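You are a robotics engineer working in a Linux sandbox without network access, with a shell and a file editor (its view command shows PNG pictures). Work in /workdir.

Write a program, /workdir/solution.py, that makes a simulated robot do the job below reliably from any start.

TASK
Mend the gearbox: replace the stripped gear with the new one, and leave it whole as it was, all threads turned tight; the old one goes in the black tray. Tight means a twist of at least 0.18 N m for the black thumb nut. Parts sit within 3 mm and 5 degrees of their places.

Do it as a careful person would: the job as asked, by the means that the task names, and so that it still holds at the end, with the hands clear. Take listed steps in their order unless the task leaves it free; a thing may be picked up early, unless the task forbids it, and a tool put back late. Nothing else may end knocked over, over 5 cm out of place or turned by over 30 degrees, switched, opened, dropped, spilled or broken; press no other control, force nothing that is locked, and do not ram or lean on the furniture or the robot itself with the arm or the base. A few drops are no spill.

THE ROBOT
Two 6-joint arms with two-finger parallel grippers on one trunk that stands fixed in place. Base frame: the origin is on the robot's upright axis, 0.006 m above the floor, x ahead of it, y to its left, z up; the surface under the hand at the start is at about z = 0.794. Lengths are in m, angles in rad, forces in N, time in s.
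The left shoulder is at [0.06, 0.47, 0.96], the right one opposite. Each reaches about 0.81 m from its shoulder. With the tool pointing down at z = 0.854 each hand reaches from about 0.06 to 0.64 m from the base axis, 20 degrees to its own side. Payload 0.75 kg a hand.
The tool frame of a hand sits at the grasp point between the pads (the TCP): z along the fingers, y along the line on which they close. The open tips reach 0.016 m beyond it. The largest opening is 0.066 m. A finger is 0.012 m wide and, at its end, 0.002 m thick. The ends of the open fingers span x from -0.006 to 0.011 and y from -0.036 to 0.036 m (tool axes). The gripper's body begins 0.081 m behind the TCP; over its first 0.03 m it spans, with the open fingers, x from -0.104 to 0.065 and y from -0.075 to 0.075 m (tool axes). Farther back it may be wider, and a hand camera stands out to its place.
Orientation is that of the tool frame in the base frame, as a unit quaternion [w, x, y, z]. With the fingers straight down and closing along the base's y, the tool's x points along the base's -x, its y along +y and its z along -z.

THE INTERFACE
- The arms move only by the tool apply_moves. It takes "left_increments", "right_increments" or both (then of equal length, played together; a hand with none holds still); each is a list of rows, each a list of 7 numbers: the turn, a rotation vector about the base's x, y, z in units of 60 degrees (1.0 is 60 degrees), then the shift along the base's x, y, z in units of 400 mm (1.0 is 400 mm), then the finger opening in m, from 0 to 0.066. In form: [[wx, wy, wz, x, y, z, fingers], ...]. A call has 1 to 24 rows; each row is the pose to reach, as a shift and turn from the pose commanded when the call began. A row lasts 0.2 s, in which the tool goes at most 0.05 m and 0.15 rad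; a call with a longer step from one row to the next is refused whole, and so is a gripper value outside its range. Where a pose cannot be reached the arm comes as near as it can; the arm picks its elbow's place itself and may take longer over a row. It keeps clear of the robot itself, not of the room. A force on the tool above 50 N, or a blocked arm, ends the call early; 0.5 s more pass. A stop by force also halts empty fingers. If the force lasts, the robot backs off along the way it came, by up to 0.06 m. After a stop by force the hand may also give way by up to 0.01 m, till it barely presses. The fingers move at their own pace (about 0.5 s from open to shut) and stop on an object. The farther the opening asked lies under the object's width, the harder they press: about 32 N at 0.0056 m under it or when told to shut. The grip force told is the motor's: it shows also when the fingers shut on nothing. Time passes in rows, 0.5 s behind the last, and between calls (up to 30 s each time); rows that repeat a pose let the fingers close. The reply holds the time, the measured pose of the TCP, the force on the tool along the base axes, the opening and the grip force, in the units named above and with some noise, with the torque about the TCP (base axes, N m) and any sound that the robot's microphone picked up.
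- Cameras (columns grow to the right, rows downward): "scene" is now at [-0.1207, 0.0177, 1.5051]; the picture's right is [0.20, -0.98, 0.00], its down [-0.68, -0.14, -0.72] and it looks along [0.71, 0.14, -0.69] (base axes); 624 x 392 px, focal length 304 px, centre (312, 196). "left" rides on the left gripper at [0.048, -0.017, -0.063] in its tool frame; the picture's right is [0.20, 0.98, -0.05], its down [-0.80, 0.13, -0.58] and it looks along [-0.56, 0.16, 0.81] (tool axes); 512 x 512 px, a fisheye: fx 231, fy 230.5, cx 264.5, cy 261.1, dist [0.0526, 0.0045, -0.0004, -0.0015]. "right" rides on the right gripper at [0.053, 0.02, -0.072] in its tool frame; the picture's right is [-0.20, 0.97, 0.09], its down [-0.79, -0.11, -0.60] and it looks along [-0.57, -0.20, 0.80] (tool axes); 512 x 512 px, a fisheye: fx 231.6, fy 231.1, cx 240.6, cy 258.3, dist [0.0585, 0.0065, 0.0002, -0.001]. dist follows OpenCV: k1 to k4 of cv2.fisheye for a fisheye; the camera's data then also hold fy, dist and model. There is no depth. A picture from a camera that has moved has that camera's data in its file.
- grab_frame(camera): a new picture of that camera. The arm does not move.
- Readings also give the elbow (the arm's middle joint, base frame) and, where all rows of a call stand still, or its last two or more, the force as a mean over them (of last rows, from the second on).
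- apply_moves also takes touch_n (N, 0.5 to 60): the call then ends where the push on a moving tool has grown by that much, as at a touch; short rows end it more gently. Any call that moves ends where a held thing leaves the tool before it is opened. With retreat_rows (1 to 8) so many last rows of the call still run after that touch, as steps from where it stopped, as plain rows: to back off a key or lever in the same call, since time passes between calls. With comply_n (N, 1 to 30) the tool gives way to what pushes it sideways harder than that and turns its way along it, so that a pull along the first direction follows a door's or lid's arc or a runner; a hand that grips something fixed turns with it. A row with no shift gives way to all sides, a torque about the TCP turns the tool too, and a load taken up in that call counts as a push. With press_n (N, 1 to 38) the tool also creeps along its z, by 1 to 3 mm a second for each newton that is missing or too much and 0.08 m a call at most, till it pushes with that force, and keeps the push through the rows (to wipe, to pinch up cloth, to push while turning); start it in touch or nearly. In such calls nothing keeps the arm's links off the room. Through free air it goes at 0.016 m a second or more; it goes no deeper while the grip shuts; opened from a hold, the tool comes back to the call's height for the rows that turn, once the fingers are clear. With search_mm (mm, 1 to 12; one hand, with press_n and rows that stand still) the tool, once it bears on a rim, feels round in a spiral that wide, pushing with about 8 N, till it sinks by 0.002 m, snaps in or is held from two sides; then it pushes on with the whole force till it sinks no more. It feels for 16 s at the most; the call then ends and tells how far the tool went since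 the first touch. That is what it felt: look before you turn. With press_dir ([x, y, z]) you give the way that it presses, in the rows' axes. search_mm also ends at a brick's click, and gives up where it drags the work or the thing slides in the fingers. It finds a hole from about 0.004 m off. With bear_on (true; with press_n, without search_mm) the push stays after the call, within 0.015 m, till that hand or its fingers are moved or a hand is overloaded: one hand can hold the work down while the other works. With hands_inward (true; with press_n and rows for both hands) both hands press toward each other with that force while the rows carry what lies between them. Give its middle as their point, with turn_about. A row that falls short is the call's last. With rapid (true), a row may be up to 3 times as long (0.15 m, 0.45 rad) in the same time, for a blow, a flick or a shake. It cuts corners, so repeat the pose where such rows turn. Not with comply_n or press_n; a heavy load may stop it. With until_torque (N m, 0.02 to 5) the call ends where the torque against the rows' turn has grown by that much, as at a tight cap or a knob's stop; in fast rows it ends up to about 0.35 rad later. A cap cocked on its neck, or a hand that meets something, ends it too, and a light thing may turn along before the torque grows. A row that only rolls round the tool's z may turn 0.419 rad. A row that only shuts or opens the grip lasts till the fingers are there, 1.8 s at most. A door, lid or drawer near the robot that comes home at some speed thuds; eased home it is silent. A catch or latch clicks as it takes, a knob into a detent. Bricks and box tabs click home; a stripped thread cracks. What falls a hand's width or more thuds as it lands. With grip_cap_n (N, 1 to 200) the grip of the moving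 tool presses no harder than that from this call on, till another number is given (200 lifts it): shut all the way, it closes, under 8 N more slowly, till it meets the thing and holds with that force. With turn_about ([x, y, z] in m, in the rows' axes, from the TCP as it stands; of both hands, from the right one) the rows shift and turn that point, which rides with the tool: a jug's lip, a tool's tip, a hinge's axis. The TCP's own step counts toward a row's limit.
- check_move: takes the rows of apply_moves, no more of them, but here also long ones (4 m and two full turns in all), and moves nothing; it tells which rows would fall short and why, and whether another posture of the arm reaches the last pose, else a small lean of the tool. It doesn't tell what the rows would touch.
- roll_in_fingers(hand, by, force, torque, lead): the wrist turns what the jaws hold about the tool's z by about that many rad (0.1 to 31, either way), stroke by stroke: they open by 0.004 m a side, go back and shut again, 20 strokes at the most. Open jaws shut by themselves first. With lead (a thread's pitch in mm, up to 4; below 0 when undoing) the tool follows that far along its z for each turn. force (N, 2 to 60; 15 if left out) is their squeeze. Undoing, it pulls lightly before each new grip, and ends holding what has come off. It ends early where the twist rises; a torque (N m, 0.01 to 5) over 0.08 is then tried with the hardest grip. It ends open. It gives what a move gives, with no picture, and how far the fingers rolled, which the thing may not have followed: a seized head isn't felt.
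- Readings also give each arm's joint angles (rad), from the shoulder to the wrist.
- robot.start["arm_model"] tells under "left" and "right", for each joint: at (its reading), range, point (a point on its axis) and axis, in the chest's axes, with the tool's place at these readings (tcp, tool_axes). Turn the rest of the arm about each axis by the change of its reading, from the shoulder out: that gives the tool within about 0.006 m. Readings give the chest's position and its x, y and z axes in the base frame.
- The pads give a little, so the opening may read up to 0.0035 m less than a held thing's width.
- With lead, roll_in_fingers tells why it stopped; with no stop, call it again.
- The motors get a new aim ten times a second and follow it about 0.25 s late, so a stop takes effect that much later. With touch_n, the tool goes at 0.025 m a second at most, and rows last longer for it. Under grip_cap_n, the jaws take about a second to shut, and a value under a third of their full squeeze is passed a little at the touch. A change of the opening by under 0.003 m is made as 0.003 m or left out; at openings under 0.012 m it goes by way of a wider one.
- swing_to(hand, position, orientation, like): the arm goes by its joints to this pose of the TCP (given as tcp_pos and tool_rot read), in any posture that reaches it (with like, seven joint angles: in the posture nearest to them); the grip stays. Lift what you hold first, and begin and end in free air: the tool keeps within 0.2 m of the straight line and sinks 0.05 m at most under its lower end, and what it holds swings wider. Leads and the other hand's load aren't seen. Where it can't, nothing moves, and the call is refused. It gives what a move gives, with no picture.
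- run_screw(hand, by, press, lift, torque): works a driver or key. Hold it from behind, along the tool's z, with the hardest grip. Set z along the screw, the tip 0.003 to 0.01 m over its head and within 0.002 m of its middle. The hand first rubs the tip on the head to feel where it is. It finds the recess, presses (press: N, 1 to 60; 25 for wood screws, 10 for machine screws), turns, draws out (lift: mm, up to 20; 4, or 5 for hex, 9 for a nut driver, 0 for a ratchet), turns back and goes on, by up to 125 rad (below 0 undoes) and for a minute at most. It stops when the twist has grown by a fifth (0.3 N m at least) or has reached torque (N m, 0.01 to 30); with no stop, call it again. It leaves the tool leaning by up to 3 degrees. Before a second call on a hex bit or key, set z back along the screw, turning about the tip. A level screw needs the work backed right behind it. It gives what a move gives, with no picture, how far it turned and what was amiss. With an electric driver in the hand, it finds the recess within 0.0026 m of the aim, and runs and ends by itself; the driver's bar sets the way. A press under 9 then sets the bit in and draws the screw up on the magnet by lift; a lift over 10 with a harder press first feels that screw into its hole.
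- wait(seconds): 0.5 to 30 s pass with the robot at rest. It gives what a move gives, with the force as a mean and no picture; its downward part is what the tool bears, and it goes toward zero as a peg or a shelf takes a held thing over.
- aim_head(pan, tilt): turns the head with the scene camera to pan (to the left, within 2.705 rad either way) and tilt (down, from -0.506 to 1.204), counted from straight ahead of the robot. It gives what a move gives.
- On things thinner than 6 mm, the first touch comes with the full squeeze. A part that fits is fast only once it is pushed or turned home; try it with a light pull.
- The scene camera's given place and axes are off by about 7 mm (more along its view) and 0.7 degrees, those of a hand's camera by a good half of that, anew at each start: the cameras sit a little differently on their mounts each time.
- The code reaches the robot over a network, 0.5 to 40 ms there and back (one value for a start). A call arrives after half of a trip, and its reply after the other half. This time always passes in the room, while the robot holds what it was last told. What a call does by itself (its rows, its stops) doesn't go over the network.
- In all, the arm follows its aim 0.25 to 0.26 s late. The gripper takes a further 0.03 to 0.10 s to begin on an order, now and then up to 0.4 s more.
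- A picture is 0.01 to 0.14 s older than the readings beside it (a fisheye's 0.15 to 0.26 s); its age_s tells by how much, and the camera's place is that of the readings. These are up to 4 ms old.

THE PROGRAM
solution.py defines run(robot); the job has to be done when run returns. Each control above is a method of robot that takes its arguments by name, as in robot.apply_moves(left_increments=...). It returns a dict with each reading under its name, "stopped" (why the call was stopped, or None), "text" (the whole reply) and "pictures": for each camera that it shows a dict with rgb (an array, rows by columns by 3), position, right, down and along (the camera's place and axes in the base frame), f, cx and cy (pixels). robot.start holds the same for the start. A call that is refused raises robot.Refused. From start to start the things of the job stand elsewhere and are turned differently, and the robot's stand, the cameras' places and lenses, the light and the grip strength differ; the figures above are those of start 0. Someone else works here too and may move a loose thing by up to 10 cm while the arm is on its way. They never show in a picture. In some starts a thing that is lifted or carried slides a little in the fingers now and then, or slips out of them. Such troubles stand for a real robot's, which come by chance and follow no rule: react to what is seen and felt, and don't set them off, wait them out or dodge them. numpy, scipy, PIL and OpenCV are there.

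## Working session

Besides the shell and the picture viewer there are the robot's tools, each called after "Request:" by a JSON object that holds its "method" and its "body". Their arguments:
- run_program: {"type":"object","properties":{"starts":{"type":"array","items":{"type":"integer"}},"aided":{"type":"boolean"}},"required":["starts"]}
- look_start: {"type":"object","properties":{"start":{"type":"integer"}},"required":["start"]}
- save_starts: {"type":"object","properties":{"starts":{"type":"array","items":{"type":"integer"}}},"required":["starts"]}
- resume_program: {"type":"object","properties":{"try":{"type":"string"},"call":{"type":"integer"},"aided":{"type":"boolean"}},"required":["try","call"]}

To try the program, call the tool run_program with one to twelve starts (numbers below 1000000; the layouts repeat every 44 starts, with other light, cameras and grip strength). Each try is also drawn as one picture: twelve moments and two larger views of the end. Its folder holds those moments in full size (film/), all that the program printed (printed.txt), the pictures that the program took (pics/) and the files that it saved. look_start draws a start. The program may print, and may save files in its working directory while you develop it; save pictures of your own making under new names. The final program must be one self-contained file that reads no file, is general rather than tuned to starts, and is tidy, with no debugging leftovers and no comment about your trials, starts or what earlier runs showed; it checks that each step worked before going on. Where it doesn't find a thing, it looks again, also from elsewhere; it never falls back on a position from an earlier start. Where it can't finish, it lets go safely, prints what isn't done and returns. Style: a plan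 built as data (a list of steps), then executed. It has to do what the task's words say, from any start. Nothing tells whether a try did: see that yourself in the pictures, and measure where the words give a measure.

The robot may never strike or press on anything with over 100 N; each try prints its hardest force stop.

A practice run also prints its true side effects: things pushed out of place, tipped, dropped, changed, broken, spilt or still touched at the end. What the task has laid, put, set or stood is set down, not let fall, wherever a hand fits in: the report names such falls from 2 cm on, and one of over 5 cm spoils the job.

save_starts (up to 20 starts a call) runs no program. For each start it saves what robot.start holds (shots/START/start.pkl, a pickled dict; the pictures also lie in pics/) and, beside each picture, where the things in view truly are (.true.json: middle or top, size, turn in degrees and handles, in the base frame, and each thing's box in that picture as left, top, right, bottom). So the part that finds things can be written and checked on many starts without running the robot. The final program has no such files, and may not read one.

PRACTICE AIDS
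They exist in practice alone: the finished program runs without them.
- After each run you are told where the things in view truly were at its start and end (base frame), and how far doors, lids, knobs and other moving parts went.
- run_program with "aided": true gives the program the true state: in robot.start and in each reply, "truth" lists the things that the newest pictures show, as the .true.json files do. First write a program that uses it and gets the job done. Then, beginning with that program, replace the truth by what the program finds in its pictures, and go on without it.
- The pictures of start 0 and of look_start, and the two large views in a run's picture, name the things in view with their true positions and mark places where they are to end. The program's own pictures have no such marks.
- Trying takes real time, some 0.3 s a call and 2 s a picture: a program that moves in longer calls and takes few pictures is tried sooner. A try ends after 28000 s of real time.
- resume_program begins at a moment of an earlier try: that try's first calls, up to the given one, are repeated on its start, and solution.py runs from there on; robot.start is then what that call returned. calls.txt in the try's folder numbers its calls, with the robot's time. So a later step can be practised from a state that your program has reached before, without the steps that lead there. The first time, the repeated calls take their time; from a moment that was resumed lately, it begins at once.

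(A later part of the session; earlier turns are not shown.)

```bash
cd /workdir && cat src/f_world.py src/g_bench.py
```

```text
# ---------------------------------------------------------------- what is where

PLAY = np.repeat([0.4 * MM, 0.004], 3)  # how far a free hand strays from its calibrated pose
STRAIN = np.repeat([1.5 * MM, 0.02], 3)  # the same for a hand that touches the gearbox
SLIDE = np.array([3 * MM, 3 * MM, 0, 0.04])  # how far a touch may move the gearbox
ADRIFT = np.array([0.05, 0.05, 0, 1.5])  # how far it may be off when it is sought
NEAR, FAR = (7, 4, 2, 2), (22, 14, 9, 5, 3, 2)  # pixels within which edges are sought, round by round
WORK_MIDDLE, WORK_RADIUS = (0.45, 0.0), 0.45  # the stretch of bench that the arms reach
GOOD, SURE = 0.6, 0.75  # the share of an outline that has to be found, and that leaves no doubt
BULK = [(0, (89, 41), 13), (0, (76, 31), 66), (89, (13, 15), 46)]  # the gearbox as blocks: x, halves, top
BASE_PATCH = ("grey", (0, 0, 10), (89, 41))
CLOSED_PATCHES = [BASE_PATCH, ("red", (0, 0, 52), (76, 29)), *[("black", (*stud, 64), (12, 12)) for stud in STUDS]]
OPEN_PATCHES = [BASE_PATCH, ("blue", (*SHAFTS[0], 22), (20, 20))]


class Part:
    """A loose thing. Its holder is None on the table, the world in the gearbox, or an arm."""

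    def __init__(self, name, solids, patches, height, seat=(0, 0, 0), free=0, grip=(0, 0, 0), width=0, slack=None):
        self.name, self.solids, self.patches = name, solids, patches
        self.half, self.height = np.array(patches[0][2]) * MM, height * MM
        self.round = self.half[0] == self.half[1]
        self.seat = level(np.array(seat) * MM)
        self.free = free * MM  # the lift that frees it from its seat
        self.grip, self.width = np.array(grip) * MM, width * MM  # where the fingertips go, and how far apart
        self.slack = slack  # how loosely it sits in its seat
        self.holder, self.local = None, None
        self.booked = None  # the place on the table that is kept for it


def gear_part(name, paint, pinion, seat):
    patches = [(paint, (0, 0, 6), (20, 20)), ("black", (0, 0, 18), (2.5, 2.5))]
    return Part(name, gear(pinion, None if paint == "ivory" else paint), patches, 18, seat, 46 - seat[2], (0, 0, 9), 2 * pinion)


class World:
    """The gearbox's pose and size and the arms' errors, estimated together, and where the parts are."""

    def __init__(self, robot):
        self.state = np.r_[0.4, 0.0, 0.8, 0.0, 1.0, np.zeros(36)]
        self.covariance = np.diag(np.r_[0.02, 0.02, 0.015, 0.1, 0.05, np.zeros(36)] ** 2)
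        self.slots = {}
        for side, first in (("left", 5), ("right", 23)):
            arm = Arm(robot, side, self.state[first:first + 18])
            self.slots[arm] = np.arange(first, first + 18)
            offsets = np.linalg.inv(np.eye(6) / 0.06 ** 2 + arm.jacobian[:3].T @ arm.jacobian[:3] / 0.006 ** 2)
            self.covariance[first:first + 12, first:first + 12] = block_diag(
                offsets, np.diag(np.repeat([0.6 * MM, 0.008], 3) ** 2))
        self.arms = list(self.slots)
        self.nuts = [Part(f"{name} nut", NUT, [("black", (0, 0, 11), (12.5, 12.5))], 14, (*stud, 52), 7, (0, 0, 4), 25)
                     for name, stud in zip(("first", "second"), STUDS)]
        self.cover = Part("cover", COVER, [("red", (0, 0, 5), (76, 29))], 5, (0, 0, 47), 12, (0, 0, -2.5), 58,
                          [0.7 * MM, 0.7 * MM, 0.1 * MM, 0.002, 0.002, 0.01])
        self.rod = Part("rod", ROD, [("orange", (-3, 0, 9), (46, 5)), ("black", (43, 0, 9), (3, 5))], 11,
                        (55.5, -9.3, 35), 11, (27, 0, 2), 10, [3 * MM, 0.5 * MM, 0.2 * MM, 0.01, 0.01, 0.02])
        self.green = gear_part("green gear", "green", 9.95, (*SHAFTS[2], 28))
        self.old = gear_part("stripped gear", "ivory", 7.9, (*SHAFTS[1], 21))
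        self.new = gear_part("new gear", "ivory", 7.9, (*SHAFTS[1], 21))
        self.bin = Part("black tray", BLACK_TRAY, [("black", (0, 0, 18), (48.5, 48.4))], 23)
        self.spares = Part("white tray", WHITE_TRAY, [("white", (0, 0, 7), (48.5, 48.4))], 10)
        self.case = Part("gearbox", BODY, CLOSED_PATCHES, 52, grip=(0, 0, 43), width=58)
        for part in (self.case, *self.nuts, self.cover, self.rod, self.green, self.old):
            part.holder, part.local = self, part.seat
        self.trays = [self.bin, self.spares]
        self.parts = [*self.nuts, self.cover, self.rod, self.green, self.old, self.new]

    @property
    def box(self):
        return level(self.state[:3], self.state[3])

    @property
    def table(self):
        return self.state[2]

    @property
    def size(self):
        return self.state[4]

    def scale(self, part):
        return 1.0 if part in self.trays else self.size

    def seat(self, part):
        return self.box @ sized(part.seat, self.size)

    def pose(self, part):
        if part.holder is self:
            return self.box @ sized(part.local, self.size)
        return part.holder.pose @ part.local if part.holder else part.local

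    def assign(self, part, holder, pose=None):
        """Notes what holds a part, and its pose if that is new."""
        pose = self.pose(part) if pose is None else pose
        if holder is self:
            pose = sized(inv(self.box) @ pose, 1 / self.size)
        elif holder:
            pose = inv(holder.pose) @ pose
        part.holder, part.local = holder, pose

    def room(self, points, ignore=()):
        """How far points are from the gearbox and from the things on the table."""
        blocks = [(part.local, part.half * self.scale(part) / self.size, part.height) for part in self.parts + self.trays
                  if part.holder is None and part.local is not None and part not in ignore]
        blocks += [(part.booked, part.half, 0) for part in self.parts if part.booked is not None and part not in ignore]
        if self not in ignore:
            blocks += [(self.box @ level((x * MM * self.size, 0, 0)), np.array(half) * MM, top * MM)
                       for x, half, top in BULK]
        room = np.full(points.shape[:-1], 1.0)
        for pose, half, top in blocks:
            local = apply(inv(pose), points)
            room = np.minimum(room, np.maximum(outside(local, half * self.size), local[..., 2] - top * self.size))
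        return room

    def suggest(self, view, part):
        """Poses, best first, at which an overview seems to show a part."""
        pieces = [(part.solids, np.eye(4))]
        if part is self.case:
            pieces += [(p.solids, p.local) for p in (self.cover, self.rod, *self.nuts) if p.holder is self]
        guesses = likely_poses(view, view.pose, self.patches(part), np.r_[WORK_MIDDLE, self.table], WORK_RADIUS,
                               self.scale(part))
        guesses = [guess for guess in guesses if self.vacant(part, guess)]
        ranked = []
        for rank, guess in enumerate(guesses[:6]):
            for flip in (0, np.pi)[:len(pieces)]:
                def pose(x, origin=guess @ level((0, 0, 0), flip)):
                    return origin @ level((x[0], x[1], 0), x[2])

                def scene(x):
                    whole = scaled(inv(view.pose) @ pose(x), self.scale(part) + x[3])
                    return [(view, [(solids, whole @ local) for solids, local in pieces], len(pieces))]

                fit = Fit(scene, [0.01, 0.01, 0.15, 0.04], (5, 3, 2))
                note("suggest", part.name, rank, fit.count, fit.share, pose(fit.x)[:2, 3] * 1000)
                ranked.append((fit.share - 0.04 * rank, pose(fit.x)))
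        return [pose for _, pose in sorted(ranked, key=lambda pair: -pair[0])]

    def patches(self, part):
        return OPEN_PATCHES if part is self.case and self.cover.holder is not self else part.patches

    def vacant(self, part, pose):
        """Whether no other thing that could be taken for this part is known to be at pose."""
        if part is self.case:
            return True
        if part in self.trays:
            return self.room(pose[:3, 3], (part, *self.parts)) > 0.03
        twins = self.nuts if part in self.nuts else [self.old, self.new]
        return all(norm((self.pose(twin) - pose)[:2, 3]) > 0.02
                   for twin in twins if twin is not part and twin.local is not None)

    def loosen(self, spread=SLIDE):
        """Allows for the gearbox having moved."""
        self.covariance[:4, :4] += np.diag(spread ** 2)

    def fit_box(self, arm, shot, reaches, guess=None):
        """Fits the gearbox and the arm's errors to a hand picture, without taking the result over."""
        known, before = np.r_[:5, self.slots[arm]], self.state.copy()
        whiten = np.linalg.inv(np.linalg.cholesky(self.covariance[np.ix_(known, known)]))
        gain = self.covariance[:, known] @ whiten.T
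        matched = [p for p in self.parts if p.holder is self and p not in self.nuts]
        loose = [p for p in matched if p.slack]
        matched = loose if self.cover in matched else matched
        others = [p for p in self.parts if p.holder in (self, arm) and p not in matched]

        def scene(x):
            self.state[:] = before + gain @ x[:len(known)]
            eye = inv(arm.pose_at(shot.angles) @ arm.mount)
            moves = dict(zip(loose, map(nudge, x[len(known):].reshape(-1, 6))))
            things = [(BODY, scaled(eye @ self.box, self.size))]
            things += [(p.solids, scaled(eye @ self.pose(p) @ moves.get(p, np.eye(4)), self.size))
                       for p in matched + others]
            things += fingers(arm.mount, shot.opening)
            self.state[:] = before
            return [(shot.view, things, 1 + len(matched))]

        spread = np.concatenate([np.ones(len(known)), *[p.slack for p in loose]])
        start = np.zeros(len(spread))
        if guess is not None:
            start[:len(known)] = whiten[:, :4] @ gap(guess, self.box)[[0, 1, 2, 5]]
        fit = Fit(scene, spread, reaches, start)
        fit.gain, fit.surprise = gain, norm(fit.x[:len(known)])
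        note("box", arm.side, reaches[0], fit.count, round(fit.share, 2), round(fit.surprise, 1), (gain @ fit.x[:len(known)])[:5] * 1000, fit=fit)
        return fit

    def track(self, arm, shot, play=PLAY, search=False):
        """Updates all that a hand picture of the gearbox tells; False if it does not show it there."""
        slots = self.slots[arm]
        arm.play[:] = self.covariance[slots[12:]] = self.covariance[:, slots[12:]] = 0
        self.covariance[slots, slots] += np.r_[np.full(6, 2e-4), np.zeros(6), play] ** 2
        before = self.covariance.copy()
        self.loosen(ADRIFT * search)
        fits = [self.fit_box(arm, shot, NEAR)]
        if search:
            guesses = self.guesses(arm, shot, self.case, self.box[:3, 3])[:1]
            guesses += [guess @ level((0, 0, 0), np.pi) for guess in guesses]
            fits += [self.fit_box(arm, shot, FAR, guess) for guess in guesses]
        elif fits[0].share < 0.75 and fits[0].count > 60:
            fits.append(self.fit_box(arm, shot, FAR))
        fit = max(fits, key=lambda fit: fit.share - 0.005 * fit.surprise)
        if fit.share < GOOD or fit.surprise > 12 or search and fit.count < 100:
            self.covariance = before
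            return False
        count = fit.gain.shape[1]
        self.state += fit.gain @ fit.x[:count]
        self.covariance -= fit.gain @ (np.eye(count) - fit.covariance[:count, :count]) @ fit.gain.T
        return True

    def guesses(self, arm, shot, part, centre, radius=0.13):
        """Poses round centre, best first, at which a hand picture seems to show a part."""
        poses = likely_poses(shot.view, arm.pose_at(shot.angles) @ arm.mount, self.patches(part), centre, radius,
                             self.scale(part), fingers(arm.mount, shot.opening))
        return [pose for pose in poses if self.vacant(part, pose)]

    def locate(self, arm, shot, part, guesses, spread, reaches=NEAR):
        """How well a hand picture shows a part near the best of the guesses, and its pose there."""
        eye = inv(arm.pose_at(shot.angles) @ arm.mount)
        others = [(p.solids, scaled(eye @ self.pose(p), self.size)) for p in self.parts if p.holder and p is not part]
        others += [(BODY, scaled(eye @ self.box, self.size)), *fingers(arm.mount, shot.opening)]
        best, found = 0.0, None
        for guess in guesses:
            def scene(x, guess=guess):
                return [(shot.view, [(part.solids, scaled(eye @ guess @ nudge(x), self.scale(part))), *others], 1)]

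            fit = Fit(scene, spread, reaches)
            note("part", part.name, fit.count, round(fit.share, 2), fit.x * 1000, fit=fit)
            share = fit.share + 0.1 * (part in (self.green, self.old, self.new))  # teeth blur their edges
            if share > best:
                best, found = share, guess @ nudge(fit.x)
            if best > 0.88:
                break
        return best, found


class Bench:
    """A map of the bench from an overview: where its bare top is, and where something may stand."""

    CELL, HALF = 4 * MM, 0.6

    def __init__(self, view, world):
        camera = view.pose
        self.eye = camera[:3, 3]
        self.points, rgb, seen = top_view(view, camera, world.box[:3, 3], self.HALF, self.CELL)
        things = [(BODY, world.box)] + [(part.solids, world.pose(part)) for part in world.parts + world.trays
                                        if part.local is not None]
        things = [(solids, scaled(inv(camera) @ pose, world.size)) for solids, pose in things]
        known = hidden(things, apply(inv(camera), self.points.reshape(-1, 3))).reshape(seen.shape)
        known = ndimage.binary_dilation(known, iterations=3)
        r, g, b = np.moveaxis(np.log(cv2.medianBlur(rgb, 3) + 12.0), -1, 0)
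        tone = np.dstack([1.5 * (r - g), g - b, 0.3 * g])
        tone -= np.median(tone[ndimage.binary_dilation(known, iterations=6) & ~known], 0)
        even = norm(ndimage.morphological_gradient(cv2.GaussianBlur(tone, (0, 0), 0.8), (3, 3, 1))) < 0.05
        glare = seen & ~known & even & (tone[..., 2] > 0.02)
        bare = ndimage.binary_opening(seen & ~known & (norm(tone) < 0.18), iterations=2)
        bare |= ndimage.binary_propagation(bare & glare, mask=ndimage.binary_opening(glare, iterations=2))
        mat = tone[..., 0] < min(0.55 * np.percentile(tone[seen, 0], 8), -0.4)
        mat = seen & ~known & ndimage.binary_closing(mat, iterations=2)
        bare |= known & (ndimage.distance_transform_edt(~bare) < ndimage.distance_transform_edt(~mat))
        bare = ndimage.binary_opening(ndimage.binary_closing(bare, iterations=2), iterations=3)
        regions = ndimage.label(bare)[0]
        bare = regions == np.bincount(regions[known & bare], minlength=2)[1:].argmax() + 1
        clutter = ndimage.binary_opening(~(bare | mat | known), iterations=3)
        bare = ndimage.binary_fill_holes(bare) & ~clutter
        bare &= np.roll(bare, 4, 0)  # the front face looks like the top
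        self.from_clutter, self.from_edge = self.depth(~clutter), self.depth(bare)

    def shift(self, by):
        self.eye, self.points = self.eye + by, self.points + by

    def depth(self, mask):
        return (ndimage.distance_transform_edt(mask) - ndimage.distance_transform_edt(~mask)) * self.CELL

    def lookup(self, grid, points):
        cells = np.clip(np.rint((points - self.points[0, 0]) / self.CELL).astype(int), 0, len(grid) - 1)
        return grid[cells[..., 0], cells[..., 1]]

    def inside(self, points):
        """How far points lie within the bare top."""
        return self.lookup(self.from_edge, points)

    def room(self, points):
        """How far points are from unknown things: those leave the top hidden both below and behind."""
        rays = points - self.eye
        behind = self.eye + rays * (self.points[0, 0, 2] - self.eye[2]) / rays[..., 2:]
        return np.maximum(self.lookup(self.from_clutter, points), self.lookup(self.from_clutter, behind))
```

```bash
cd /workdir && cat src/h_plan.py src/i_job.py
```

```text
# ---------------------------------------------------------------- choosing grips and places

TIP = 16 * MM  # from the TCP to the fingertips
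AJAR = 14 * MM  # how much wider than a part the jaws open
AWKWARD = 10.0  # the cost of a pose at one of its limits
REACH = (0.54, 0.595)  # from shoulder to wrist: with ease, and at most
LEANS = (0, -0.1, 0.1, -0.2, 0.2, -0.3, 0.3, -0.4, 0.4, -0.5, 0.5)
ALL_ROUND = np.arange(24) * np.pi / 12
LENGTHWISE = np.add.outer([0, np.pi], [0, -0.25, 0.25, -0.5, 0.5]).ravel()

Stands = namedtuple("Stands", "poses costs ignore")  # poses that a part might take, and what it may touch there
Choice = namedtuple("Choice", "cost arm grip source target")


def ramp(value, easy, limit):
    """A cost that grows from nothing at easy to AWKWARD at limit."""
    return AWKWARD * np.maximum((value - easy) / (limit - easy), 0) ** 3


def turned(pose, yaws):
    return np.array([pose @ level((0, 0, 0), yaw) for yaw in yaws])


def spread_out(poses, points):
    """The points in each of the poses."""
    return points @ poses[:, :3, :3].transpose(0, 2, 1) + poses[:, None, :3, 3]


def bearing(vectors):
    return np.arctan2(vectors[..., 1], vectors[..., 0])


def rim(half):
    """Points round an oblong, or round a circle if its halves are equal."""
    points = np.array([(x, y, 0) for x in np.linspace(-1, 1, 7) for y in (-1, 0, 1) if y or abs(x) == 1])
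    return unit(points) * half[0] if half[0] == half[1] else points * np.r_[half, 0]


def hand_points(arm, opening):
    """Points that bound the hand, in tool axes: fingers, body and camera."""
    sections = [(-4, 11, 2, 16), (-10, 15, 12, -7), (-17, 21, 22, -29), (-30, 40, 26, -50)]
    points = [(x, side * (opening / MM / 2 + y), z) for *xs, y, z in sections for x in xs for side in (1, -1)]
    points += [(x, y, -81) for x in (-104, -20, 65) for y in (-75, 0, 75)]
    points += [arm.mount[:3, 3] / MM + (x, y, 8) for x in (-15, 20) for y in (-20, 20)]
    return np.array(points) * MM


class Planner:
    """Chooses the arm, the grip and the place for a part."""

    def __init__(self, world, bench):
        self.world, self.bench = world, bench

    def best(self, arm, stands, grip=np.eye(4), opening=WIDE):
        """The cost and pose of the stand that the arm serves best with this grip."""
        tools = stands.poses @ grip
        wrists = tools[:, :3, 3] - arm.hand_length * tools[:, :3, 2] - arm.shoulder
        rolls = abs(wrap(bearing(-tools[:, :3, 0]) - bearing(wrists)))
        costs = stands.costs + ramp(norm(wrists + 0.02 * UP), *REACH) + ramp(rolls, 2.3, 2.85) + 0.05 * rolls
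        few = np.argsort(costs)[:300]
        points = spread_out(tools[few], hand_points(arm, opening))
        costs = costs[few] + ramp(self.world.room(points, stands.ignore).min(1), 0.025, 0.002)
        costs += ramp(self.bench.room(points).min(1), 0.04, -0.004)
        return costs.min(), stands.poses[few[costs.argmin()]]

    def opening(self, part):
        return min(part.width * self.world.size + AJAR, WIDE)

    def grip(self, part, turn=0.0, lean=0.0):
        """The tool's pose in a part's axes. A nut lies on the wrist's axis, the rest in the middle of the pads."""
        pad = np.array([0 if part in self.world.nuts else 2.5 * MM, 0, TIP])
        tips = part.grip * self.world.size + UP * abs(lean) * 4 * MM
        return pointing_down(tips, turn) @ frame(rot((0, lean, 0))) @ frame(None, -pad)

    def choose(self, part, targets):
        """The best way to take a part from where it is to one of the targets."""
        sources, best = self.present(part), None
        for lean in LEANS[:1] if part in self.world.nuts else LEANS:
            for arm in self.world.arms:
                for turn in (0,) if part.round else (0, np.pi):
                    grip = self.grip(part, turn, lean)
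                    cost, source = self.best(arm, sources, grip, self.opening(part))
                    cost += ramp(abs(lean), -0.2, 0.42 if self.world in (*sources.ignore, *targets.ignore) else 0.7)
                    if best is None or cost < best.cost:
                        more, target = self.best(arm, targets, grip, self.opening(part))
                        if best is None or cost + more < best.cost:
                            best = Choice(cost + more, arm, grip, source, target)
        return best

    def present(self, part):
        """A part where it is."""
        world, pose = self.world, self.world.pose(part)
        if part.holder is world:
            return self.seat(part, frame(world.box[:3, :3], pose[:3, 3]) if part.round else pose)
        around = [tray for tray in world.trays if outside(apply(inv(tray.local), pose[:3, 3]), tray.half) < 0]
        return Stands(turned(pose, ALL_ROUND if part.round else [0]), 0.0, (part, *around))

    def seat(self, part, pose=None):
        """A part in the gearbox. The jaws close across it, clear of the other shafts."""
        yaws = ALL_ROUND if part in self.world.nuts else LENGTHWISE if part.round else np.zeros(1)
        costs = 0.0 if part in self.world.nuts else 4 * np.sin(yaws) ** 2
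        return Stands(turned(self.world.seat(part) if pose is None else pose, yaws), costs, (part, self.world))

    def tray(self, part):
        """A part on the floor of the black tray."""
        places = np.array([(x, y, 4) for x in (-10, 0, 10) for y in (-10, 0, 10)]) * MM
        poses = np.concatenate([turned(self.world.bin.local @ level(place), ALL_ROUND) for place in places])
        return Stands(poses, np.repeat(100 * norm(places[:, :2]), len(ALL_ROUND)), (part, self.world.bin))

    def aside(self, part, taker=None):
        """A part on the bare table near the gearbox, if need be where another arm can take it."""
        world, steps = self.world, np.arange(-0.32, 0.33, 0.0125)
        places = world.box[:3, 3] + [(x, y, 0) for x in steps for y in steps]
        places = places[np.minimum(self.bench.inside(places), world.room(places, (part,))) > part.half.min()]
        if not len(places):
            raise Failure(f"there is no room on the table for the {part.name}")
        poses = np.tile(turned(np.eye(4), ALL_ROUND), (len(places), 1, 1))
        poses[:, :3, 3] = places = np.repeat(places, len(ALL_ROUND), 0)
        points = spread_out(poses, rim(part.half * world.size))
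        costs = ramp(self.bench.inside(points).min(1), 0.035, -0.004) + 8 * norm(places - world.box[:3, 3])
        costs += ramp(world.room(points, (part,)).min(1), 0.045, 0.008)
        if taker:
            costs += 60 * np.maximum(norm((places - taker.shoulder)[:, :2]) - 0.52, 0)
        return Stands(poses, costs - costs.min(), (part,))

    def stretch(self, poses):
        """The cost of reaching both nuts, with the gearbox in each of these poses."""
        world = self.world
        nuts = spread_out(poses, np.array([nut.seat[:3, 3] for nut in world.nuts]) * world.size)
        spans = [norm(nuts + UP * (0.04 + arm.hand_length) - arm.shoulder) for arm in world.arms]
        return ramp(np.min(spans, 0), *REACH).sum(1)

    def slid(self, part, home=None):
        """The gearbox slid to where the arms reach its nuts, or back home."""
        world, steps = self.world, np.arange(-10, 11) * 0.01
        origin = world.box if home is None else home
        moves = np.array([(x, y, 0, 0, 0, yaw) for x in steps for y in steps for yaw in np.linspace(-0.3, 0.3, 5)])
        poses = np.array([moved(origin, move) for move in moves])
        points = spread_out(poses, rim(np.array([0.096, 0.042]) * world.size) + [0.006, 0, 0])
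        costs = 40 * norm(moves[:, :2]) + 4 * abs(moves[:, 5]) + ramp(world.room(points, (world,)).min(1), 0.02, 0)
        if home is None:
            costs += self.stretch(poses) + ramp(self.bench.inside(points).min(1), 0.02, -0.015)
        else:
            costs += ramp(norm(moves[:, :2]), 0, 0.03) + ramp(abs(moves[:, 5]), 0, 0.3)
        return Stands(poses, costs - costs.min(), (world,))

    def book(self):
        """Keeps a place on the table for each part that is laid aside, the most demanding first."""
        world = self.world
        for part in (world.cover, *world.nuts, world.rod, world.green):
            if part.holder is not world:
                continue
            choice = self.choose(part, self.aside(part))
            part.booked = choice.target
            note("booked", part.name, choice.arm.side, round(choice.cost, 1), choice.target[:3, 3] * 1000)

    def viewpoint(self, arm, target, distance, turn=0.0, lean=0.0):
        """The cost and tool pose of a view of target from above, with the wrist near this turn and lean."""
        eye, out = arm.mount[:3, 3], unit((target - arm.shoulder) * [1, 1, 0])
        aside = np.cross(out, UP)
        options = [(far, twist, tip) for far in (0, 0.03, 0.06) for twist in wrap(ALL_ROUND)
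                   for tip in np.arange(-0.4, 0.8, 0.1)]
        tools = []
        for far, twist, tip in options:
            tool = frame(rot(aside * tip) @ rot(UP * (bearing(out) + twist)) @ DOWN)
            tools.append(shifted(tool, target - apply(tool, eye + (distance + far) * unit([0.025, 0, TIP] - eye))))
        tools, (far, twist, tip) = np.array(tools), np.transpose(options)
        costs = 20 * far + (twist - turn) ** 2 + 15 * (tip - lean) ** 2
        costs += ramp(tools[:, 2, 3] - self.world.table, 0.125, 0.11)
        return self.best(arm, Stands(tools, costs, ()))


# ---------------------------------------------------------------- getting about and looking

CROSSING = 0.115  # the TCP's height over the table at which hand and load clear the gearbox
LYING = np.array([5 * MM, 5 * MM, 1.5 * MM, 0.005, 0.005, 0.08])  # how far a part may be off: on the table,
HELD = np.array([2 * MM, 0.3 * MM, 2 * MM, 0.012, 0.04, 0.012])  # in the fingers,
THREADED = np.array([0.4 * MM, 0.4 * MM, 3 * MM, 0.01, 0.01, 1e-4])  # and on a stud or shaft
WIDER = (16, 10, 6, 3, 2)  # pixels within which the edges of a part that has shifted are sought


class Scout:
    """Moves the hands about and finds things with the cameras."""

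    def __init__(self, robot):
        self.robot, self.world = robot, World(robot)
        self.planner = self.home = None
        self.tracked = False  # whether the last picture showed the gearbox where it should be

    def nearest(self, position):
        return min(self.world.arms, key=lambda arm: norm(arm.shoulder - position))

    def raised(self, pose):
        return shifted(pose, UP * max(self.world.table + CROSSING - pose[2, 3], 0))

    def rise(self, arm):
        if arm.pose[2, 3] < self.world.table + CROSSING - 5 * MM:
            arm.go(self.raised(arm.pose), pace=0.02)

    def withdraw(self, busy=None):
        """Brings the arms to rest, save a busy one."""
        for arm in self.world.arms:
            if arm is not busy:
                self.rise(arm)
                arm.rest()

    def travel(self, arm, goal):
        """Goes up, across and down to goal, with the other arm at rest; the hand turns where it has room."""
        self.withdraw(arm)
        middle = arm.shoulder + 0.85 * (self.world.box[:3, 3] - arm.shoulder)

        def carried(pose, place):
            turn = bearing(place - arm.shoulder) - bearing(pose[:3, 3] - arm.shoulder)
            return frame(rot(UP * turn) @ pose[:3, :3], (*place[:2], pose[2, 3]))

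        end = self.raised(goal)
        arm.unfold(shifted(carried(end, middle), 0.04 * UP))
        self.rise(arm)
        arm.play[:] = 0
        start = arm.pose
        places = np.array([(start[:3, 3] + end[:3, 3]) / 2, start[:3, 3], end[:3, 3], (*middle[:2], end[2, 3])])
        sweep = 0.13 * np.column_stack([np.cos(ALL_ROUND), np.sin(ALL_ROUND), 0 * ALL_ROUND]) + 0.08 * UP
        place = places[np.minimum(self.planner.bench.room(places[:, None] + sweep).min(1), 0.02).argmax()]
        arm.go(carried(start, place), carried(end, place), end)
        if end[2, 3] > goal[2, 3] + MM:
            arm.go(goal, pace=0.02)

    def overview(self, pan):
        self.withdraw()
        self.robot.aim_head(pan=pan, tilt=0.95)
        return View(self.robot.grab_frame(camera="scene")["pictures"]["scene"])

    def view(self, target, distance, turn=0.0, lean=0.0, arm=None):
        """A hand picture of target, by default from the arm that gets there best; and that arm."""
        arms = [arm] if arm else self.world.arms
        views = {arm: self.planner.viewpoint(arm, target, distance, turn, lean) for arm in arms}
        arm = min(views, key=lambda arm: views[arm][0] + 2 * arm.resting)
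        self.travel(arm, views[arm][1])
        return arm, arm.snap()

    def look(self, arm):
        shot = arm.snap()
        self.tracked = self.world.track(arm, shot)
        note("look", self.tracked, truth=self.world)
        return shot

    def refine(self, arm, shot, part, spread):
        """Takes a part's pose from a picture that shows it about where it is expected; False if it does not."""
        world, spread = self.world, np.r_[spread[:5], 1e-4 if part.round else spread[5]]
        share, pose = world.locate(arm, shot, part, [world.pose(part)], spread)
        if share < SURE:
            other = world.locate(arm, shot, part, [world.pose(part)], 3 * spread, WIDER)
            if other[0] > share + 0.12:
                share, pose = other
        if share > GOOD:
            world.assign(part, part.holder, pose)
        return share > GOOD

    def spot(self, arm, shot, part, centre):
        """Seeks a lying part round centre in a picture; False if it is not there."""
        world = self.world
        guesses = world.guesses(arm, shot, part, centre)[:4]
        if part in (world.cover, world.rod):
            guesses = [pose for guess in guesses for pose in turned(guess, (0, np.pi))]
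        share, pose = world.locate(arm, shot, part, guesses, LYING * [1, 1, 3, 1, 1, 1], (8, 5, 3, 2))
        if share > GOOD:
            if part in world.trays:
                pose[2, 3] = world.table
            world.assign(part, None, pose)
        return share > GOOD

    def haunts(self, part):
        """Where to look for a part, and from which side: where it was, then where overviews suggest."""
        last = self.world.pose(part)
        for turn in (0, 2.1, -2.1):
            yield last, turn
        for pan in (0, -0.5, 0.5):
            for guess in self.world.suggest(self.overview(pan), part)[:3]:
                if self.planner.bench.room(guess[:3, 3] + 0.1 * UP) > 0:
                    yield guess, 4 * pan

    def seek_box(self, arm=None):
        """Finds the gearbox; gives the arm and the picture that showed it."""
        world = self.world
        for pose, turn in self.haunts(world.case):
            world.state[[0, 1, 3]] = *pose[:2, 3], yaw_of(pose)
            seeker, shot = self.view(pose[:3, 3] + 0.04 * UP, 0.21, turn, 0.15, arm)
            if seeker.bracket is seeker.told:
                seeker.calibrate([seeker.first, shot])
            if world.track(seeker, shot, search=True):
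                return seeker, shot
        raise Failure("the gearbox is nowhere to be seen")

    def seek(self, part, arm=None):
        """Finds a lying part; gives the arm and the picture that showed it."""
        for pose, turn in self.haunts(part):
            centre = np.r_[pose[:2, 3], self.world.table + 2 * MM]
            seeker, shot = self.view(centre, 0.19, turn, arm=arm)
            if self.spot(seeker, shot, part, centre):
                note("found", part.name, part.local[:3, 3] * 1000)
                return seeker, shot
            if arm and turn < 0:
                raise Mishap(f"the {part.name} is not where it was")
        raise Failure(f"the {part.name} is nowhere to be seen")

    def calibrate(self, arm):
        """Learns an arm's errors from pictures of the gearbox from several sides."""
        world, shots = self.world, [arm.first, self.seek_box(arm)[1]]
        for distance, turn, lean in ((0.17, -1.7, 0.1), (0.17, 1.7, 0.1), (0.16, 0, 0.5), (0.14, 0, 0)):
            shots.append(self.view(world.box[:3, 3] + 0.04 * UP, distance, turn, lean, arm)[1])
            if len(shots) < 5:
                arm.calibrate(shots)
            self.tracked = world.track(arm, shots[-1])
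            note("track", self.tracked, truth=world)
        note("offsets", arm.offset * 1000, arm.bend * 1000)

    def survey(self):
        """Maps the bench, calibrates both arms and finds the gearbox, the trays and the new gear."""
        world = self.world
        for pan in (0, -0.4, 0.4):
            view = self.overview(pan)
            for part in (world.case, *world.trays):
                guesses = world.suggest(view, part)
                if not guesses:
                    break
                if part is world.case:
                    world.state[[0, 1, 3]] = *guesses[0][:2, 3], yaw_of(guesses[0])
                else:
                    part.local = guesses[0]
            else:
                break
        else:
            raise Failure(f"the {part.name} is nowhere to be seen")
        self.planner, rough = Planner(world, Bench(view, world)), world.box[:3, 3]
        for arm in sorted(world.arms, key=lambda arm: norm(arm.shoulder - rough)):
            self.calibrate(arm)
        if norm(world.box[:3, 3] - rough) < 0.05:
            self.planner.bench.shift(world.box[:3, 3] - rough)
        self.home = world.box
        for tray in sorted(world.trays, key=lambda tray: norm(tray.local[:3, 3] - arm.shoulder)):
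            sight = self.seek(tray)
            if tray is world.spares:
                world.new.local = shifted(tray.local, 4 * MM * UP)
                if not self.spot(*sight, world.new, world.new.local[:3, 3]):
                    self.seek(world.new)
```

```bash
cd /workdir && cat src/j_skills.py
```

```text
# ---------------------------------------------------------------- the work

STROKE = 2.9  # the wrist rolls this far to either side
TIGHT = 0.38  # N m as read: what the task asks, with a margin for friction and noise
SEATED = 1.8 * MM  # how far above its seat a part may seem to be


class Job(Scout):
    """The skills that the plan's steps use."""

    def raised_by(self, part):
        """How far a part is above its seat."""
        return (self.world.pose(part) - self.world.seat(part))[2, 3]

    def check_grip(self, arm, part):
        if abs(arm.opening + 1.2 * MM - part.width * self.world.size) > 3 * MM:
            raise Mishap(f"the fingers do not hold the {part.name}")

    def check_hold(self, arm, part, play=PLAY):
        """Sees how a part sits in the fingers."""
        self.check_grip(arm, part)
        local = part.local
        side = np.sign(local[1, 1])
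        part.local = frame(rot(np.cross(local[:3, 1], (0, side, 0))) @ local[:3, :3], local[:3, 3] * [1, 0, 1])
        shot = arm.snap()
        if not self.refine(arm, shot, part, HELD):
            raise Mishap(f"the {part.name} has shifted in the fingers")
        self.tracked = self.world.track(arm, shot, play)
        note("hold", arm.opening, part.local[:3, 3] * 1000, rotvec(DOWN @ part.local[:3, :3]) * 1000, self.tracked, truth=self.world)

    # ------------------------------------------------------------ taking and putting

    def pick(self, part, choice):
        """Grips a part and lifts it clear."""
        world, arm = self.world, choice.arm
        world.assign(part, part.holder, choice.source)
        seated = part.holder is world
        spread, length = (part.slack or THREADED) if seated else LYING, 0 if part.round else 0.03

        def goal(height):
            return shifted(world.pose(part) @ choice.grip, UP * height)

        def see():
            if not self.refine(arm, self.look(arm), part, spread) or seated and not self.tracked:
                raise Mishap(f"the {part.name} is not where it was")

        top = (part.height - part.grip[2]) * world.size
        arm.jaws = self.planner.opening(part)
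        self.travel(arm, goal(top + 0.03))
        see()
        arm.reach(goal(top + 5 * MM), 1.5 * MM, 3 * MM, length=length)
        see()
        if seated and part is world.rod and world.old.holder is world:
            part.seat[0, 3] = part.local[0, 3]  # it goes back as far out as it was
        if seated or part.grip[2] > 0:
            arm.reach(goal(0), MM, length=length)
        else:
            arm.reach(goal(2 * MM - part.grip[2]), MM, 2 * MM, length=length)
            arm.land(goal(-4 * MM)[2, 3])
        arm.grip(0, 25)
        world.assign(part, arm)
        world.loosen(SLIDE * seated)
        self.check_hold(arm, part, STRAIN)
        low = arm.pose
        arm.go(shifted(low, UP * (part.free * world.size * seated + 8 * MM)), pace=0.004)
        world.loosen(SLIDE * seated)
        self.check_hold(arm, part)
        if seated and not self.tracked:
            arm.go(low, pace=0.004)
            raise Mishap(f"the gearbox moved with the {part.name}")

    def release(self, arm, part, holder):
        """Takes the strain off a part that has landed, opens the jaws and draws the hand up."""
        self.world.assign(part, holder)
        arm.follow([arm.angles] * 2)
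        arm.grip(self.planner.opening(part))
        arm.go(shifted(arm.pose, UP * (part.height - part.grip[2] + 12 * MM)), pace=0.008)

    def lower(self, arm, part, target, clearance=2 * MM):
        """Lowers a held part to the table at target and lets go of it there."""
        goal = target @ inv(part.local)
        self.travel(arm, shifted(goal, 0.03 * UP))
        arm.go(shifted(goal, clearance * UP), pace=0.008)
        if not arm.land(goal[2, 3] - 0.015):
            raise Mishap(f"nothing bears the {part.name}")
        note("landed", gap(goal, arm.pose) * 1000)
        self.release(arm, part, None)
        part.local, part.booked = level(part.local[:3, 3], yaw_of(part.local)), None

    def stand(self, arm, part, stands):
        """The best of the stands for a part as the arm holds it."""
        return self.planner.best(arm, stands, inv(part.local), self.planner.opening(part))[1]

    def set_down(self, arm, part, stands):
        """Puts a held part down on one of the stands."""
        self.lower(arm, part, self.stand(arm, part, stands), 4 * MM)
        if not self.refine(arm, self.look(arm), part, LYING):
            raise Mishap(f"the {part.name} is not where it was put")

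    def insert(self, arm, part, target, depth):
        """Lowers a held part onto its shaft, studs or guide, till it is at most depth above target."""
        world = self.world
        target = inv(world.box) @ target
        mouth, length = part.free * world.size, 0 if part.round else 0.7 * part.half[0]

        def goal(height):
            return shifted(world.box @ target, UP * height) @ inv(part.local)

        def see(play):
            self.check_hold(arm, part, play)
            if not self.tracked:
                raise Mishap("the gearbox is not where it was")

        see(PLAY)
        for _ in range(3):
            arm.reach(goal(mouth + 4 * MM), 1.5 * MM, 2.5 * MM, point=part.local[:3, 3], length=length)
            see(PLAY)
            arm.trim(goal(mouth), 0.6 * MM, part.local[:3, 3], length, landing=True)
            for width in (0, 0.014, 0.02, 0.026):
                if width:
                    arm.wiggle(width, 1.5 * width * (not part.round))
                if not arm.land(goal(min(mouth, self.raised_by(part)) - 3 * MM)[2, 3]):
                    arm.go(goal(0), pace=0.004)
                    arm.land(goal(-4 * MM)[2, 3])
                note("down", width, self.raised_by(part) * 1000, gap(goal(0), arm.pose) * 1000)
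                if self.raised_by(part) < depth:
                    break
            world.loosen()
            see(STRAIN)
            note("seen", self.raised_by(part) * 1000, gap(goal(0), arm.pose) * 1000)
            if self.raised_by(part) < depth and norm(gap(goal(0), arm.pose)[:2]) < 2.5 * MM:
                return
            arm.go(shifted(arm.pose, UP * (mouth + 5 * MM - self.raised_by(part))), pace=0.004)
        raise Mishap(f"the {part.name} does not go into its seat")

    def fetch(self, part, place):
        """Takes up a part with an arm that reaches its place; by way of the table if none reaches both."""
        planner = self.planner
        for _ in range(4):
            stands = place(part)
            choice = planner.choose(part, stands)
            note("choice", part.name, choice.arm.side, choice.cost, rotvec(choice.grip[:3, :3] @ DOWN), choice.target[:3, 3] * 1000)
            relay = None
            if choice.cost > AWKWARD:
                stands = planner.aside(part, self.nearest(stands.poses[0, :3, 3]))
                relay = planner.choose(part, stands)
                note("relay", part.name, relay.arm.side, relay.cost, rotvec(relay.grip[:3, :3] @ DOWN), relay.target[:3, 3] * 1000)
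            if relay is None or norm((relay.target - relay.source)[:3, 3]) < 0.03:
                self.pick(part, choice)
                return choice.arm
            self.pick(part, relay)
            self.set_down(relay.arm, part, stands)
        raise Failure(f"no arm can take the {part.name} to its place")

    def take_out(self, part):
        """Lifts a part out of the gearbox and lays it aside."""
        if part.holder is self.world:
            stands = self.planner.aside(part)
            choice = self.planner.choose(part, stands)
            note("choice", part.name, choice.arm.side, choice.cost, rotvec(choice.grip[:3, :3] @ DOWN), choice.target[:3, 3] * 1000)
            self.pick(part, choice)
            self.set_down(choice.arm, part, stands)

    def discard(self, part):
        """Sets a part down in the black tray."""
        tray = self.world.bin
        arm = self.fetch(part, self.planner.tray)
        self.travel(arm, self.raised(self.stand(arm, part, self.planner.tray(part)) @ inv(part.local)))
        if not self.spot(arm, arm.snap(), tray, tray.local[:3, 3]):
            self.seek(tray, arm)
        self.set_down(arm, part, self.planner.tray(part))
        if outside(apply(inv(tray.local), part.local[:3, 3]), tray.half) > -0.018:
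            raise Mishap(f"the {part.name} is not in the {tray.name}")

    def check_seat(self, arm, part):
        """Sees that a part that was let go of sits in its seat."""
        world, part.local = self.world, part.seat.copy()
        world.loosen()
        if not self.refine(arm, self.look(arm), part, np.maximum(part.slack or 0, THREADED)):
            raise Mishap(f"the {part.name} is not to be seen in its seat")
        miss = gap(part.local, part.seat)
        note("seated", miss * 1000)
        if not self.tracked or norm(miss[:3]) > 2.5 * MM or norm(miss[3:]) > 0.07:
            raise Mishap(f"the {part.name} does not sit well")

    def put_in(self, part):
        """Puts a part into its seat in the gearbox."""
        arm = self.fetch(part, self.planner.seat)
        target = self.stand(arm, part, self.planner.seat(part))
        self.travel(arm, shifted(target, UP * (part.free + 0.025)) @ inv(part.local))
        self.insert(arm, part, target, SEATED)
        self.release(arm, part, self.world)
        self.check_seat(arm, part)

    # ------------------------------------------------------------ the gearbox as a whole

    def drag(self, stands):
        """Grips the gearbox by its cover and slides it over the table to one of the stands."""
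        world, case = self.world, self.world.case
        _, arm, grip, _, target = choice = self.planner.choose(case, stands)
        note("drag", arm.side, choice.cost, rotvec(grip[:3, :3] @ DOWN), gap(target, world.box) * 1000)
        arm.jaws = WIDE
        self.travel(arm, shifted(world.box @ grip, 0.04 * UP))
        for height in (0.014, 0):
            self.look(arm)
            if not self.tracked:
                raise Mishap("the gearbox is not where it was")
            arm.reach(shifted(world.box @ grip, height * UP), 1.2 * MM, 2 * MM, length=0.03)
        arm.grip(0)
        self.check_grip(arm, case)
        grip, sag = inv(world.box) @ arm.pose, arm.sag
        for _ in range(30):
            miss = gap(target @ grip, arm.pose)
            left = max(norm(miss[:2]) / 0.009, abs(miss[5]) / 0.06)
            note("dragging", miss * 1000, (arm.sag - sag) * 1000)
            if left < 0.5 or abs(arm.sag - sag).max() > 0.3:
                break
            miss[[0, 1, 5]] /= max(left, 1)
            arm.go(moved(arm.pose, miss), pace=0.004)
        arm.relax(arm.lag + arm.sag - sag)
        arm.follow([arm.angles] * 3)
        arm.grip(WIDE)
        pose = arm.pose @ inv(grip)
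        world.state[[0, 1, 3]] = *pose[:2, 3], yaw_of(pose)
        self.seek_box(arm)
        note("dragged", gap(target, world.box) * 1000, truth=world)

    def draw_near(self):
        """Slides the gearbox nearer if the arms would be at full stretch over its nuts."""
        planner = self.planner
        for _ in range(2):
            stands, now = planner.slid(self.world.case), planner.stretch(self.world.box[None])[0]
            if now < 4 + planner.stretch(stands.poses[[stands.costs.argmin()]])[0]:
                break
            self.drag(stands)

    def slide_home(self):
        """Slides the gearbox back to where it stood."""
        for _ in range(3):
            miss = gap(self.home, self.world.box)
            if norm(miss[:2]) < 0.03 and abs(miss[5]) < 0.3:
                return
            self.drag(self.planner.slid(self.world.case, self.home))
        raise Failure("the gearbox does not slide back")

    # ------------------------------------------------------------ nuts

    def watch(self, arm, nut):
        """How far a gripped nut stands above its seat, by a new picture."""
        self.world.loosen()
        self.check_hold(arm, nut, STRAIN)
        if not self.tracked:
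            raise Mishap("the gearbox is not where it was")
        note("nut", round(self.raised_by(nut) * 1000, 2), arm.opening)
        return self.raised_by(nut)

    def seize(self, arm, nut, roll, force):
        """Grips a nut on its stud afresh, with the wrist rolled to this angle."""
        world = self.world
        place = world.seat(nut)[:3, 3] + UP * self.raised_by(nut)
        world.assign(nut, world, level(place))
        arm.grip(self.planner.opening(nut))
        arm.roll(roll)
        arm.reach(arm.upright(place + self.planner.grip(nut)[:3, 3]), 0.8 * MM, 1.5 * MM)
        arm.grip(0, force)
        world.assign(nut, arm, level(place, yaw_of(arm.pose) + np.pi))
        self.check_grip(arm, nut)

    def straddle(self, nut):
        """Brings open fingers down on both sides of a nut on its stud; gives the arm."""
        world, grip = self.world, self.planner.grip(nut)
        arm = self.nearest(world.seat(nut)[:3, 3])
        arm.jaws = self.planner.opening(nut)
        world.assign(nut, world, self.planner.best(arm, self.planner.present(nut), grip, arm.jaws)[1])
        self.travel(arm, shifted(world.pose(nut) @ grip, 0.03 * UP))
        if not self.refine(arm, self.look(arm), nut, THREADED) or not self.tracked:
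            raise Mishap(f"the {nut.name} is not where it was")
        arm.go(shifted(world.pose(nut) @ grip, 2 * MM * UP), pace=0.012)
        return arm

    def unscrew(self, nut):
        """Turns a nut off its stud and lays it aside."""
        world = self.world
        if nut.holder is not world:
            return
        self.draw_near()
        self.planner.book()
        arm = self.straddle(nut)
        top = nut.free * world.size
        for stroke in range(14):
            stiff = self.raised_by(nut) < MM
            self.seize(arm, nut, -STROKE * arm.undoing, 200 if stiff else 12)
            if stiff:
                arm.push(8)
                arm.roll((0.8 - STROKE) * arm.undoing)
                arm.push(0)
            arm.roll(STROKE * arm.undoing)
            if self.watch(arm, nut) > top - 2 * MM or stroke > 6:
                arm.push(-1)
                if self.watch(arm, nut) > top + MM:
                    break
        else:
            raise Mishap(f"the {nut.name} does not come off")
        arm.grip(0, 25)
        arm.go(shifted(arm.pose, 0.01 * UP), pace=0.005)
        self.check_hold(arm, nut)
        self.set_down(arm, nut, self.planner.aside(nut))

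    def start_thread(self, nut):
        """Sets a nut on its stud and gives it a first turn; gives the arm."""
        world = self.world
        arm = self.fetch(nut, self.planner.seat)
        self.travel(arm, shifted(self.stand(arm, nut, self.planner.seat(nut)), 0.03 * UP) @ inv(nut.local))
        arm.roll(STROKE * arm.undoing)
        self.insert(arm, nut, level(world.seat(nut)[:3, 3], yaw_of(world.pose(nut))), nut.free * world.size + SEATED)
        arm.roll(-STROKE * arm.undoing)
        self.watch(arm, nut)
        return arm

    def wind(self, arm):
        """Turns a gripped nut in small steps; True if it stands a tight twist. The push holds the gearbox still."""
        arm.push(9)
        resisted, twists = 0.0, [0.5 * TIGHT]
        while arm.aim[5] * arm.undoing > 0.2 - STROKE and resisted < 0.9 and min(twists[-2:]) < TIGHT:
            step = 0.04 if max(twists[-2:]) > 0.4 * TIGHT else 0.2
            resisted += step * (twists[-1] > 0.4 * TIGHT)
            arm.roll(arm.aim[5] - step * arm.undoing)
            twists.append(arm.twist)
        note("twist", len(twists), *twists[-14:], arm.opening)
        arm.roll(arm.angles[5])
        return min(twists[-2:]) >= TIGHT

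    def screw_on(self, nut):
        """Screws a nut onto its stud till it stands the twist twice, each time in a new grip."""
        world = self.world
        self.draw_near()
        fresh = nut.holder is not world
        arm = self.start_thread(nut) if fresh else self.straddle(nut)
        proofs = 0
        for stroke in range(14):
            briskly = fresh and stroke < 3 and self.raised_by(nut) > 2 * MM
            self.seize(arm, nut, STROKE * arm.undoing, 12 if briskly else 200)
            if briskly:
                arm.push(1)
                arm.roll(-STROKE * arm.undoing)
            else:
                proofs += self.wind(arm)
            self.watch(arm, nut)
            if proofs == 2:
                self.release(arm, nut, world)
                self.check_seat(arm, nut)
                return
        self.release(arm, nut, world)
        self.unscrew(nut)
        raise Mishap(f"the thread of the {nut.name} has not taken")

    # ------------------------------------------------------------ after a mishap

    def let_go(self):
        """Frees the hands. A part that is still held stays where it has a support, or is laid aside."""
        world = self.world
        for arm in world.arms:
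            arm.take(self.robot.wait(seconds=0.5))
            for part in [part for part in world.parts if part.holder is arm]:
                pose = world.pose(part)
                reach = part.free * world.size + (MM if part in world.nuts else -2 * MM)
                borne = norm((pose - world.seat(part))[:2, 3]) < 6 * MM and self.raised_by(part) < reach
                note("letgo", part.name, arm.opening, borne, pose[:3, 3] * 1000)
                if arm.opening > 4 * MM and not borne and pose[2, 3] > world.table + 8 * MM:
                    self.lower(arm, part, self.stand(arm, part, self.planner.aside(part)), 0.02)
                else:
                    self.release(arm, part, world if borne else None)
            if not arm.jaws:
                arm.grip(WIDE)
            self.rise(arm)

    def recover(self, parts):
        """Frees the hands and finds the gearbox and these parts again."""
        world = self.world
        self.let_go()
        if self.home is None:
            return
        arm, shot = self.seek_box()
        for part in parts:
            guesses = [shifted(world.seat(part), UP * height) for height in np.arange(0, part.free, 4 * MM)]
            share, pose = world.locate(arm, shot, part, guesses, np.maximum(part.slack or 0, THREADED))
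            if share > (GOOD if part.holder is world else SURE):
                world.assign(part, world, pose)
            else:
                world.assign(part, None)
                self.seek(part)
```

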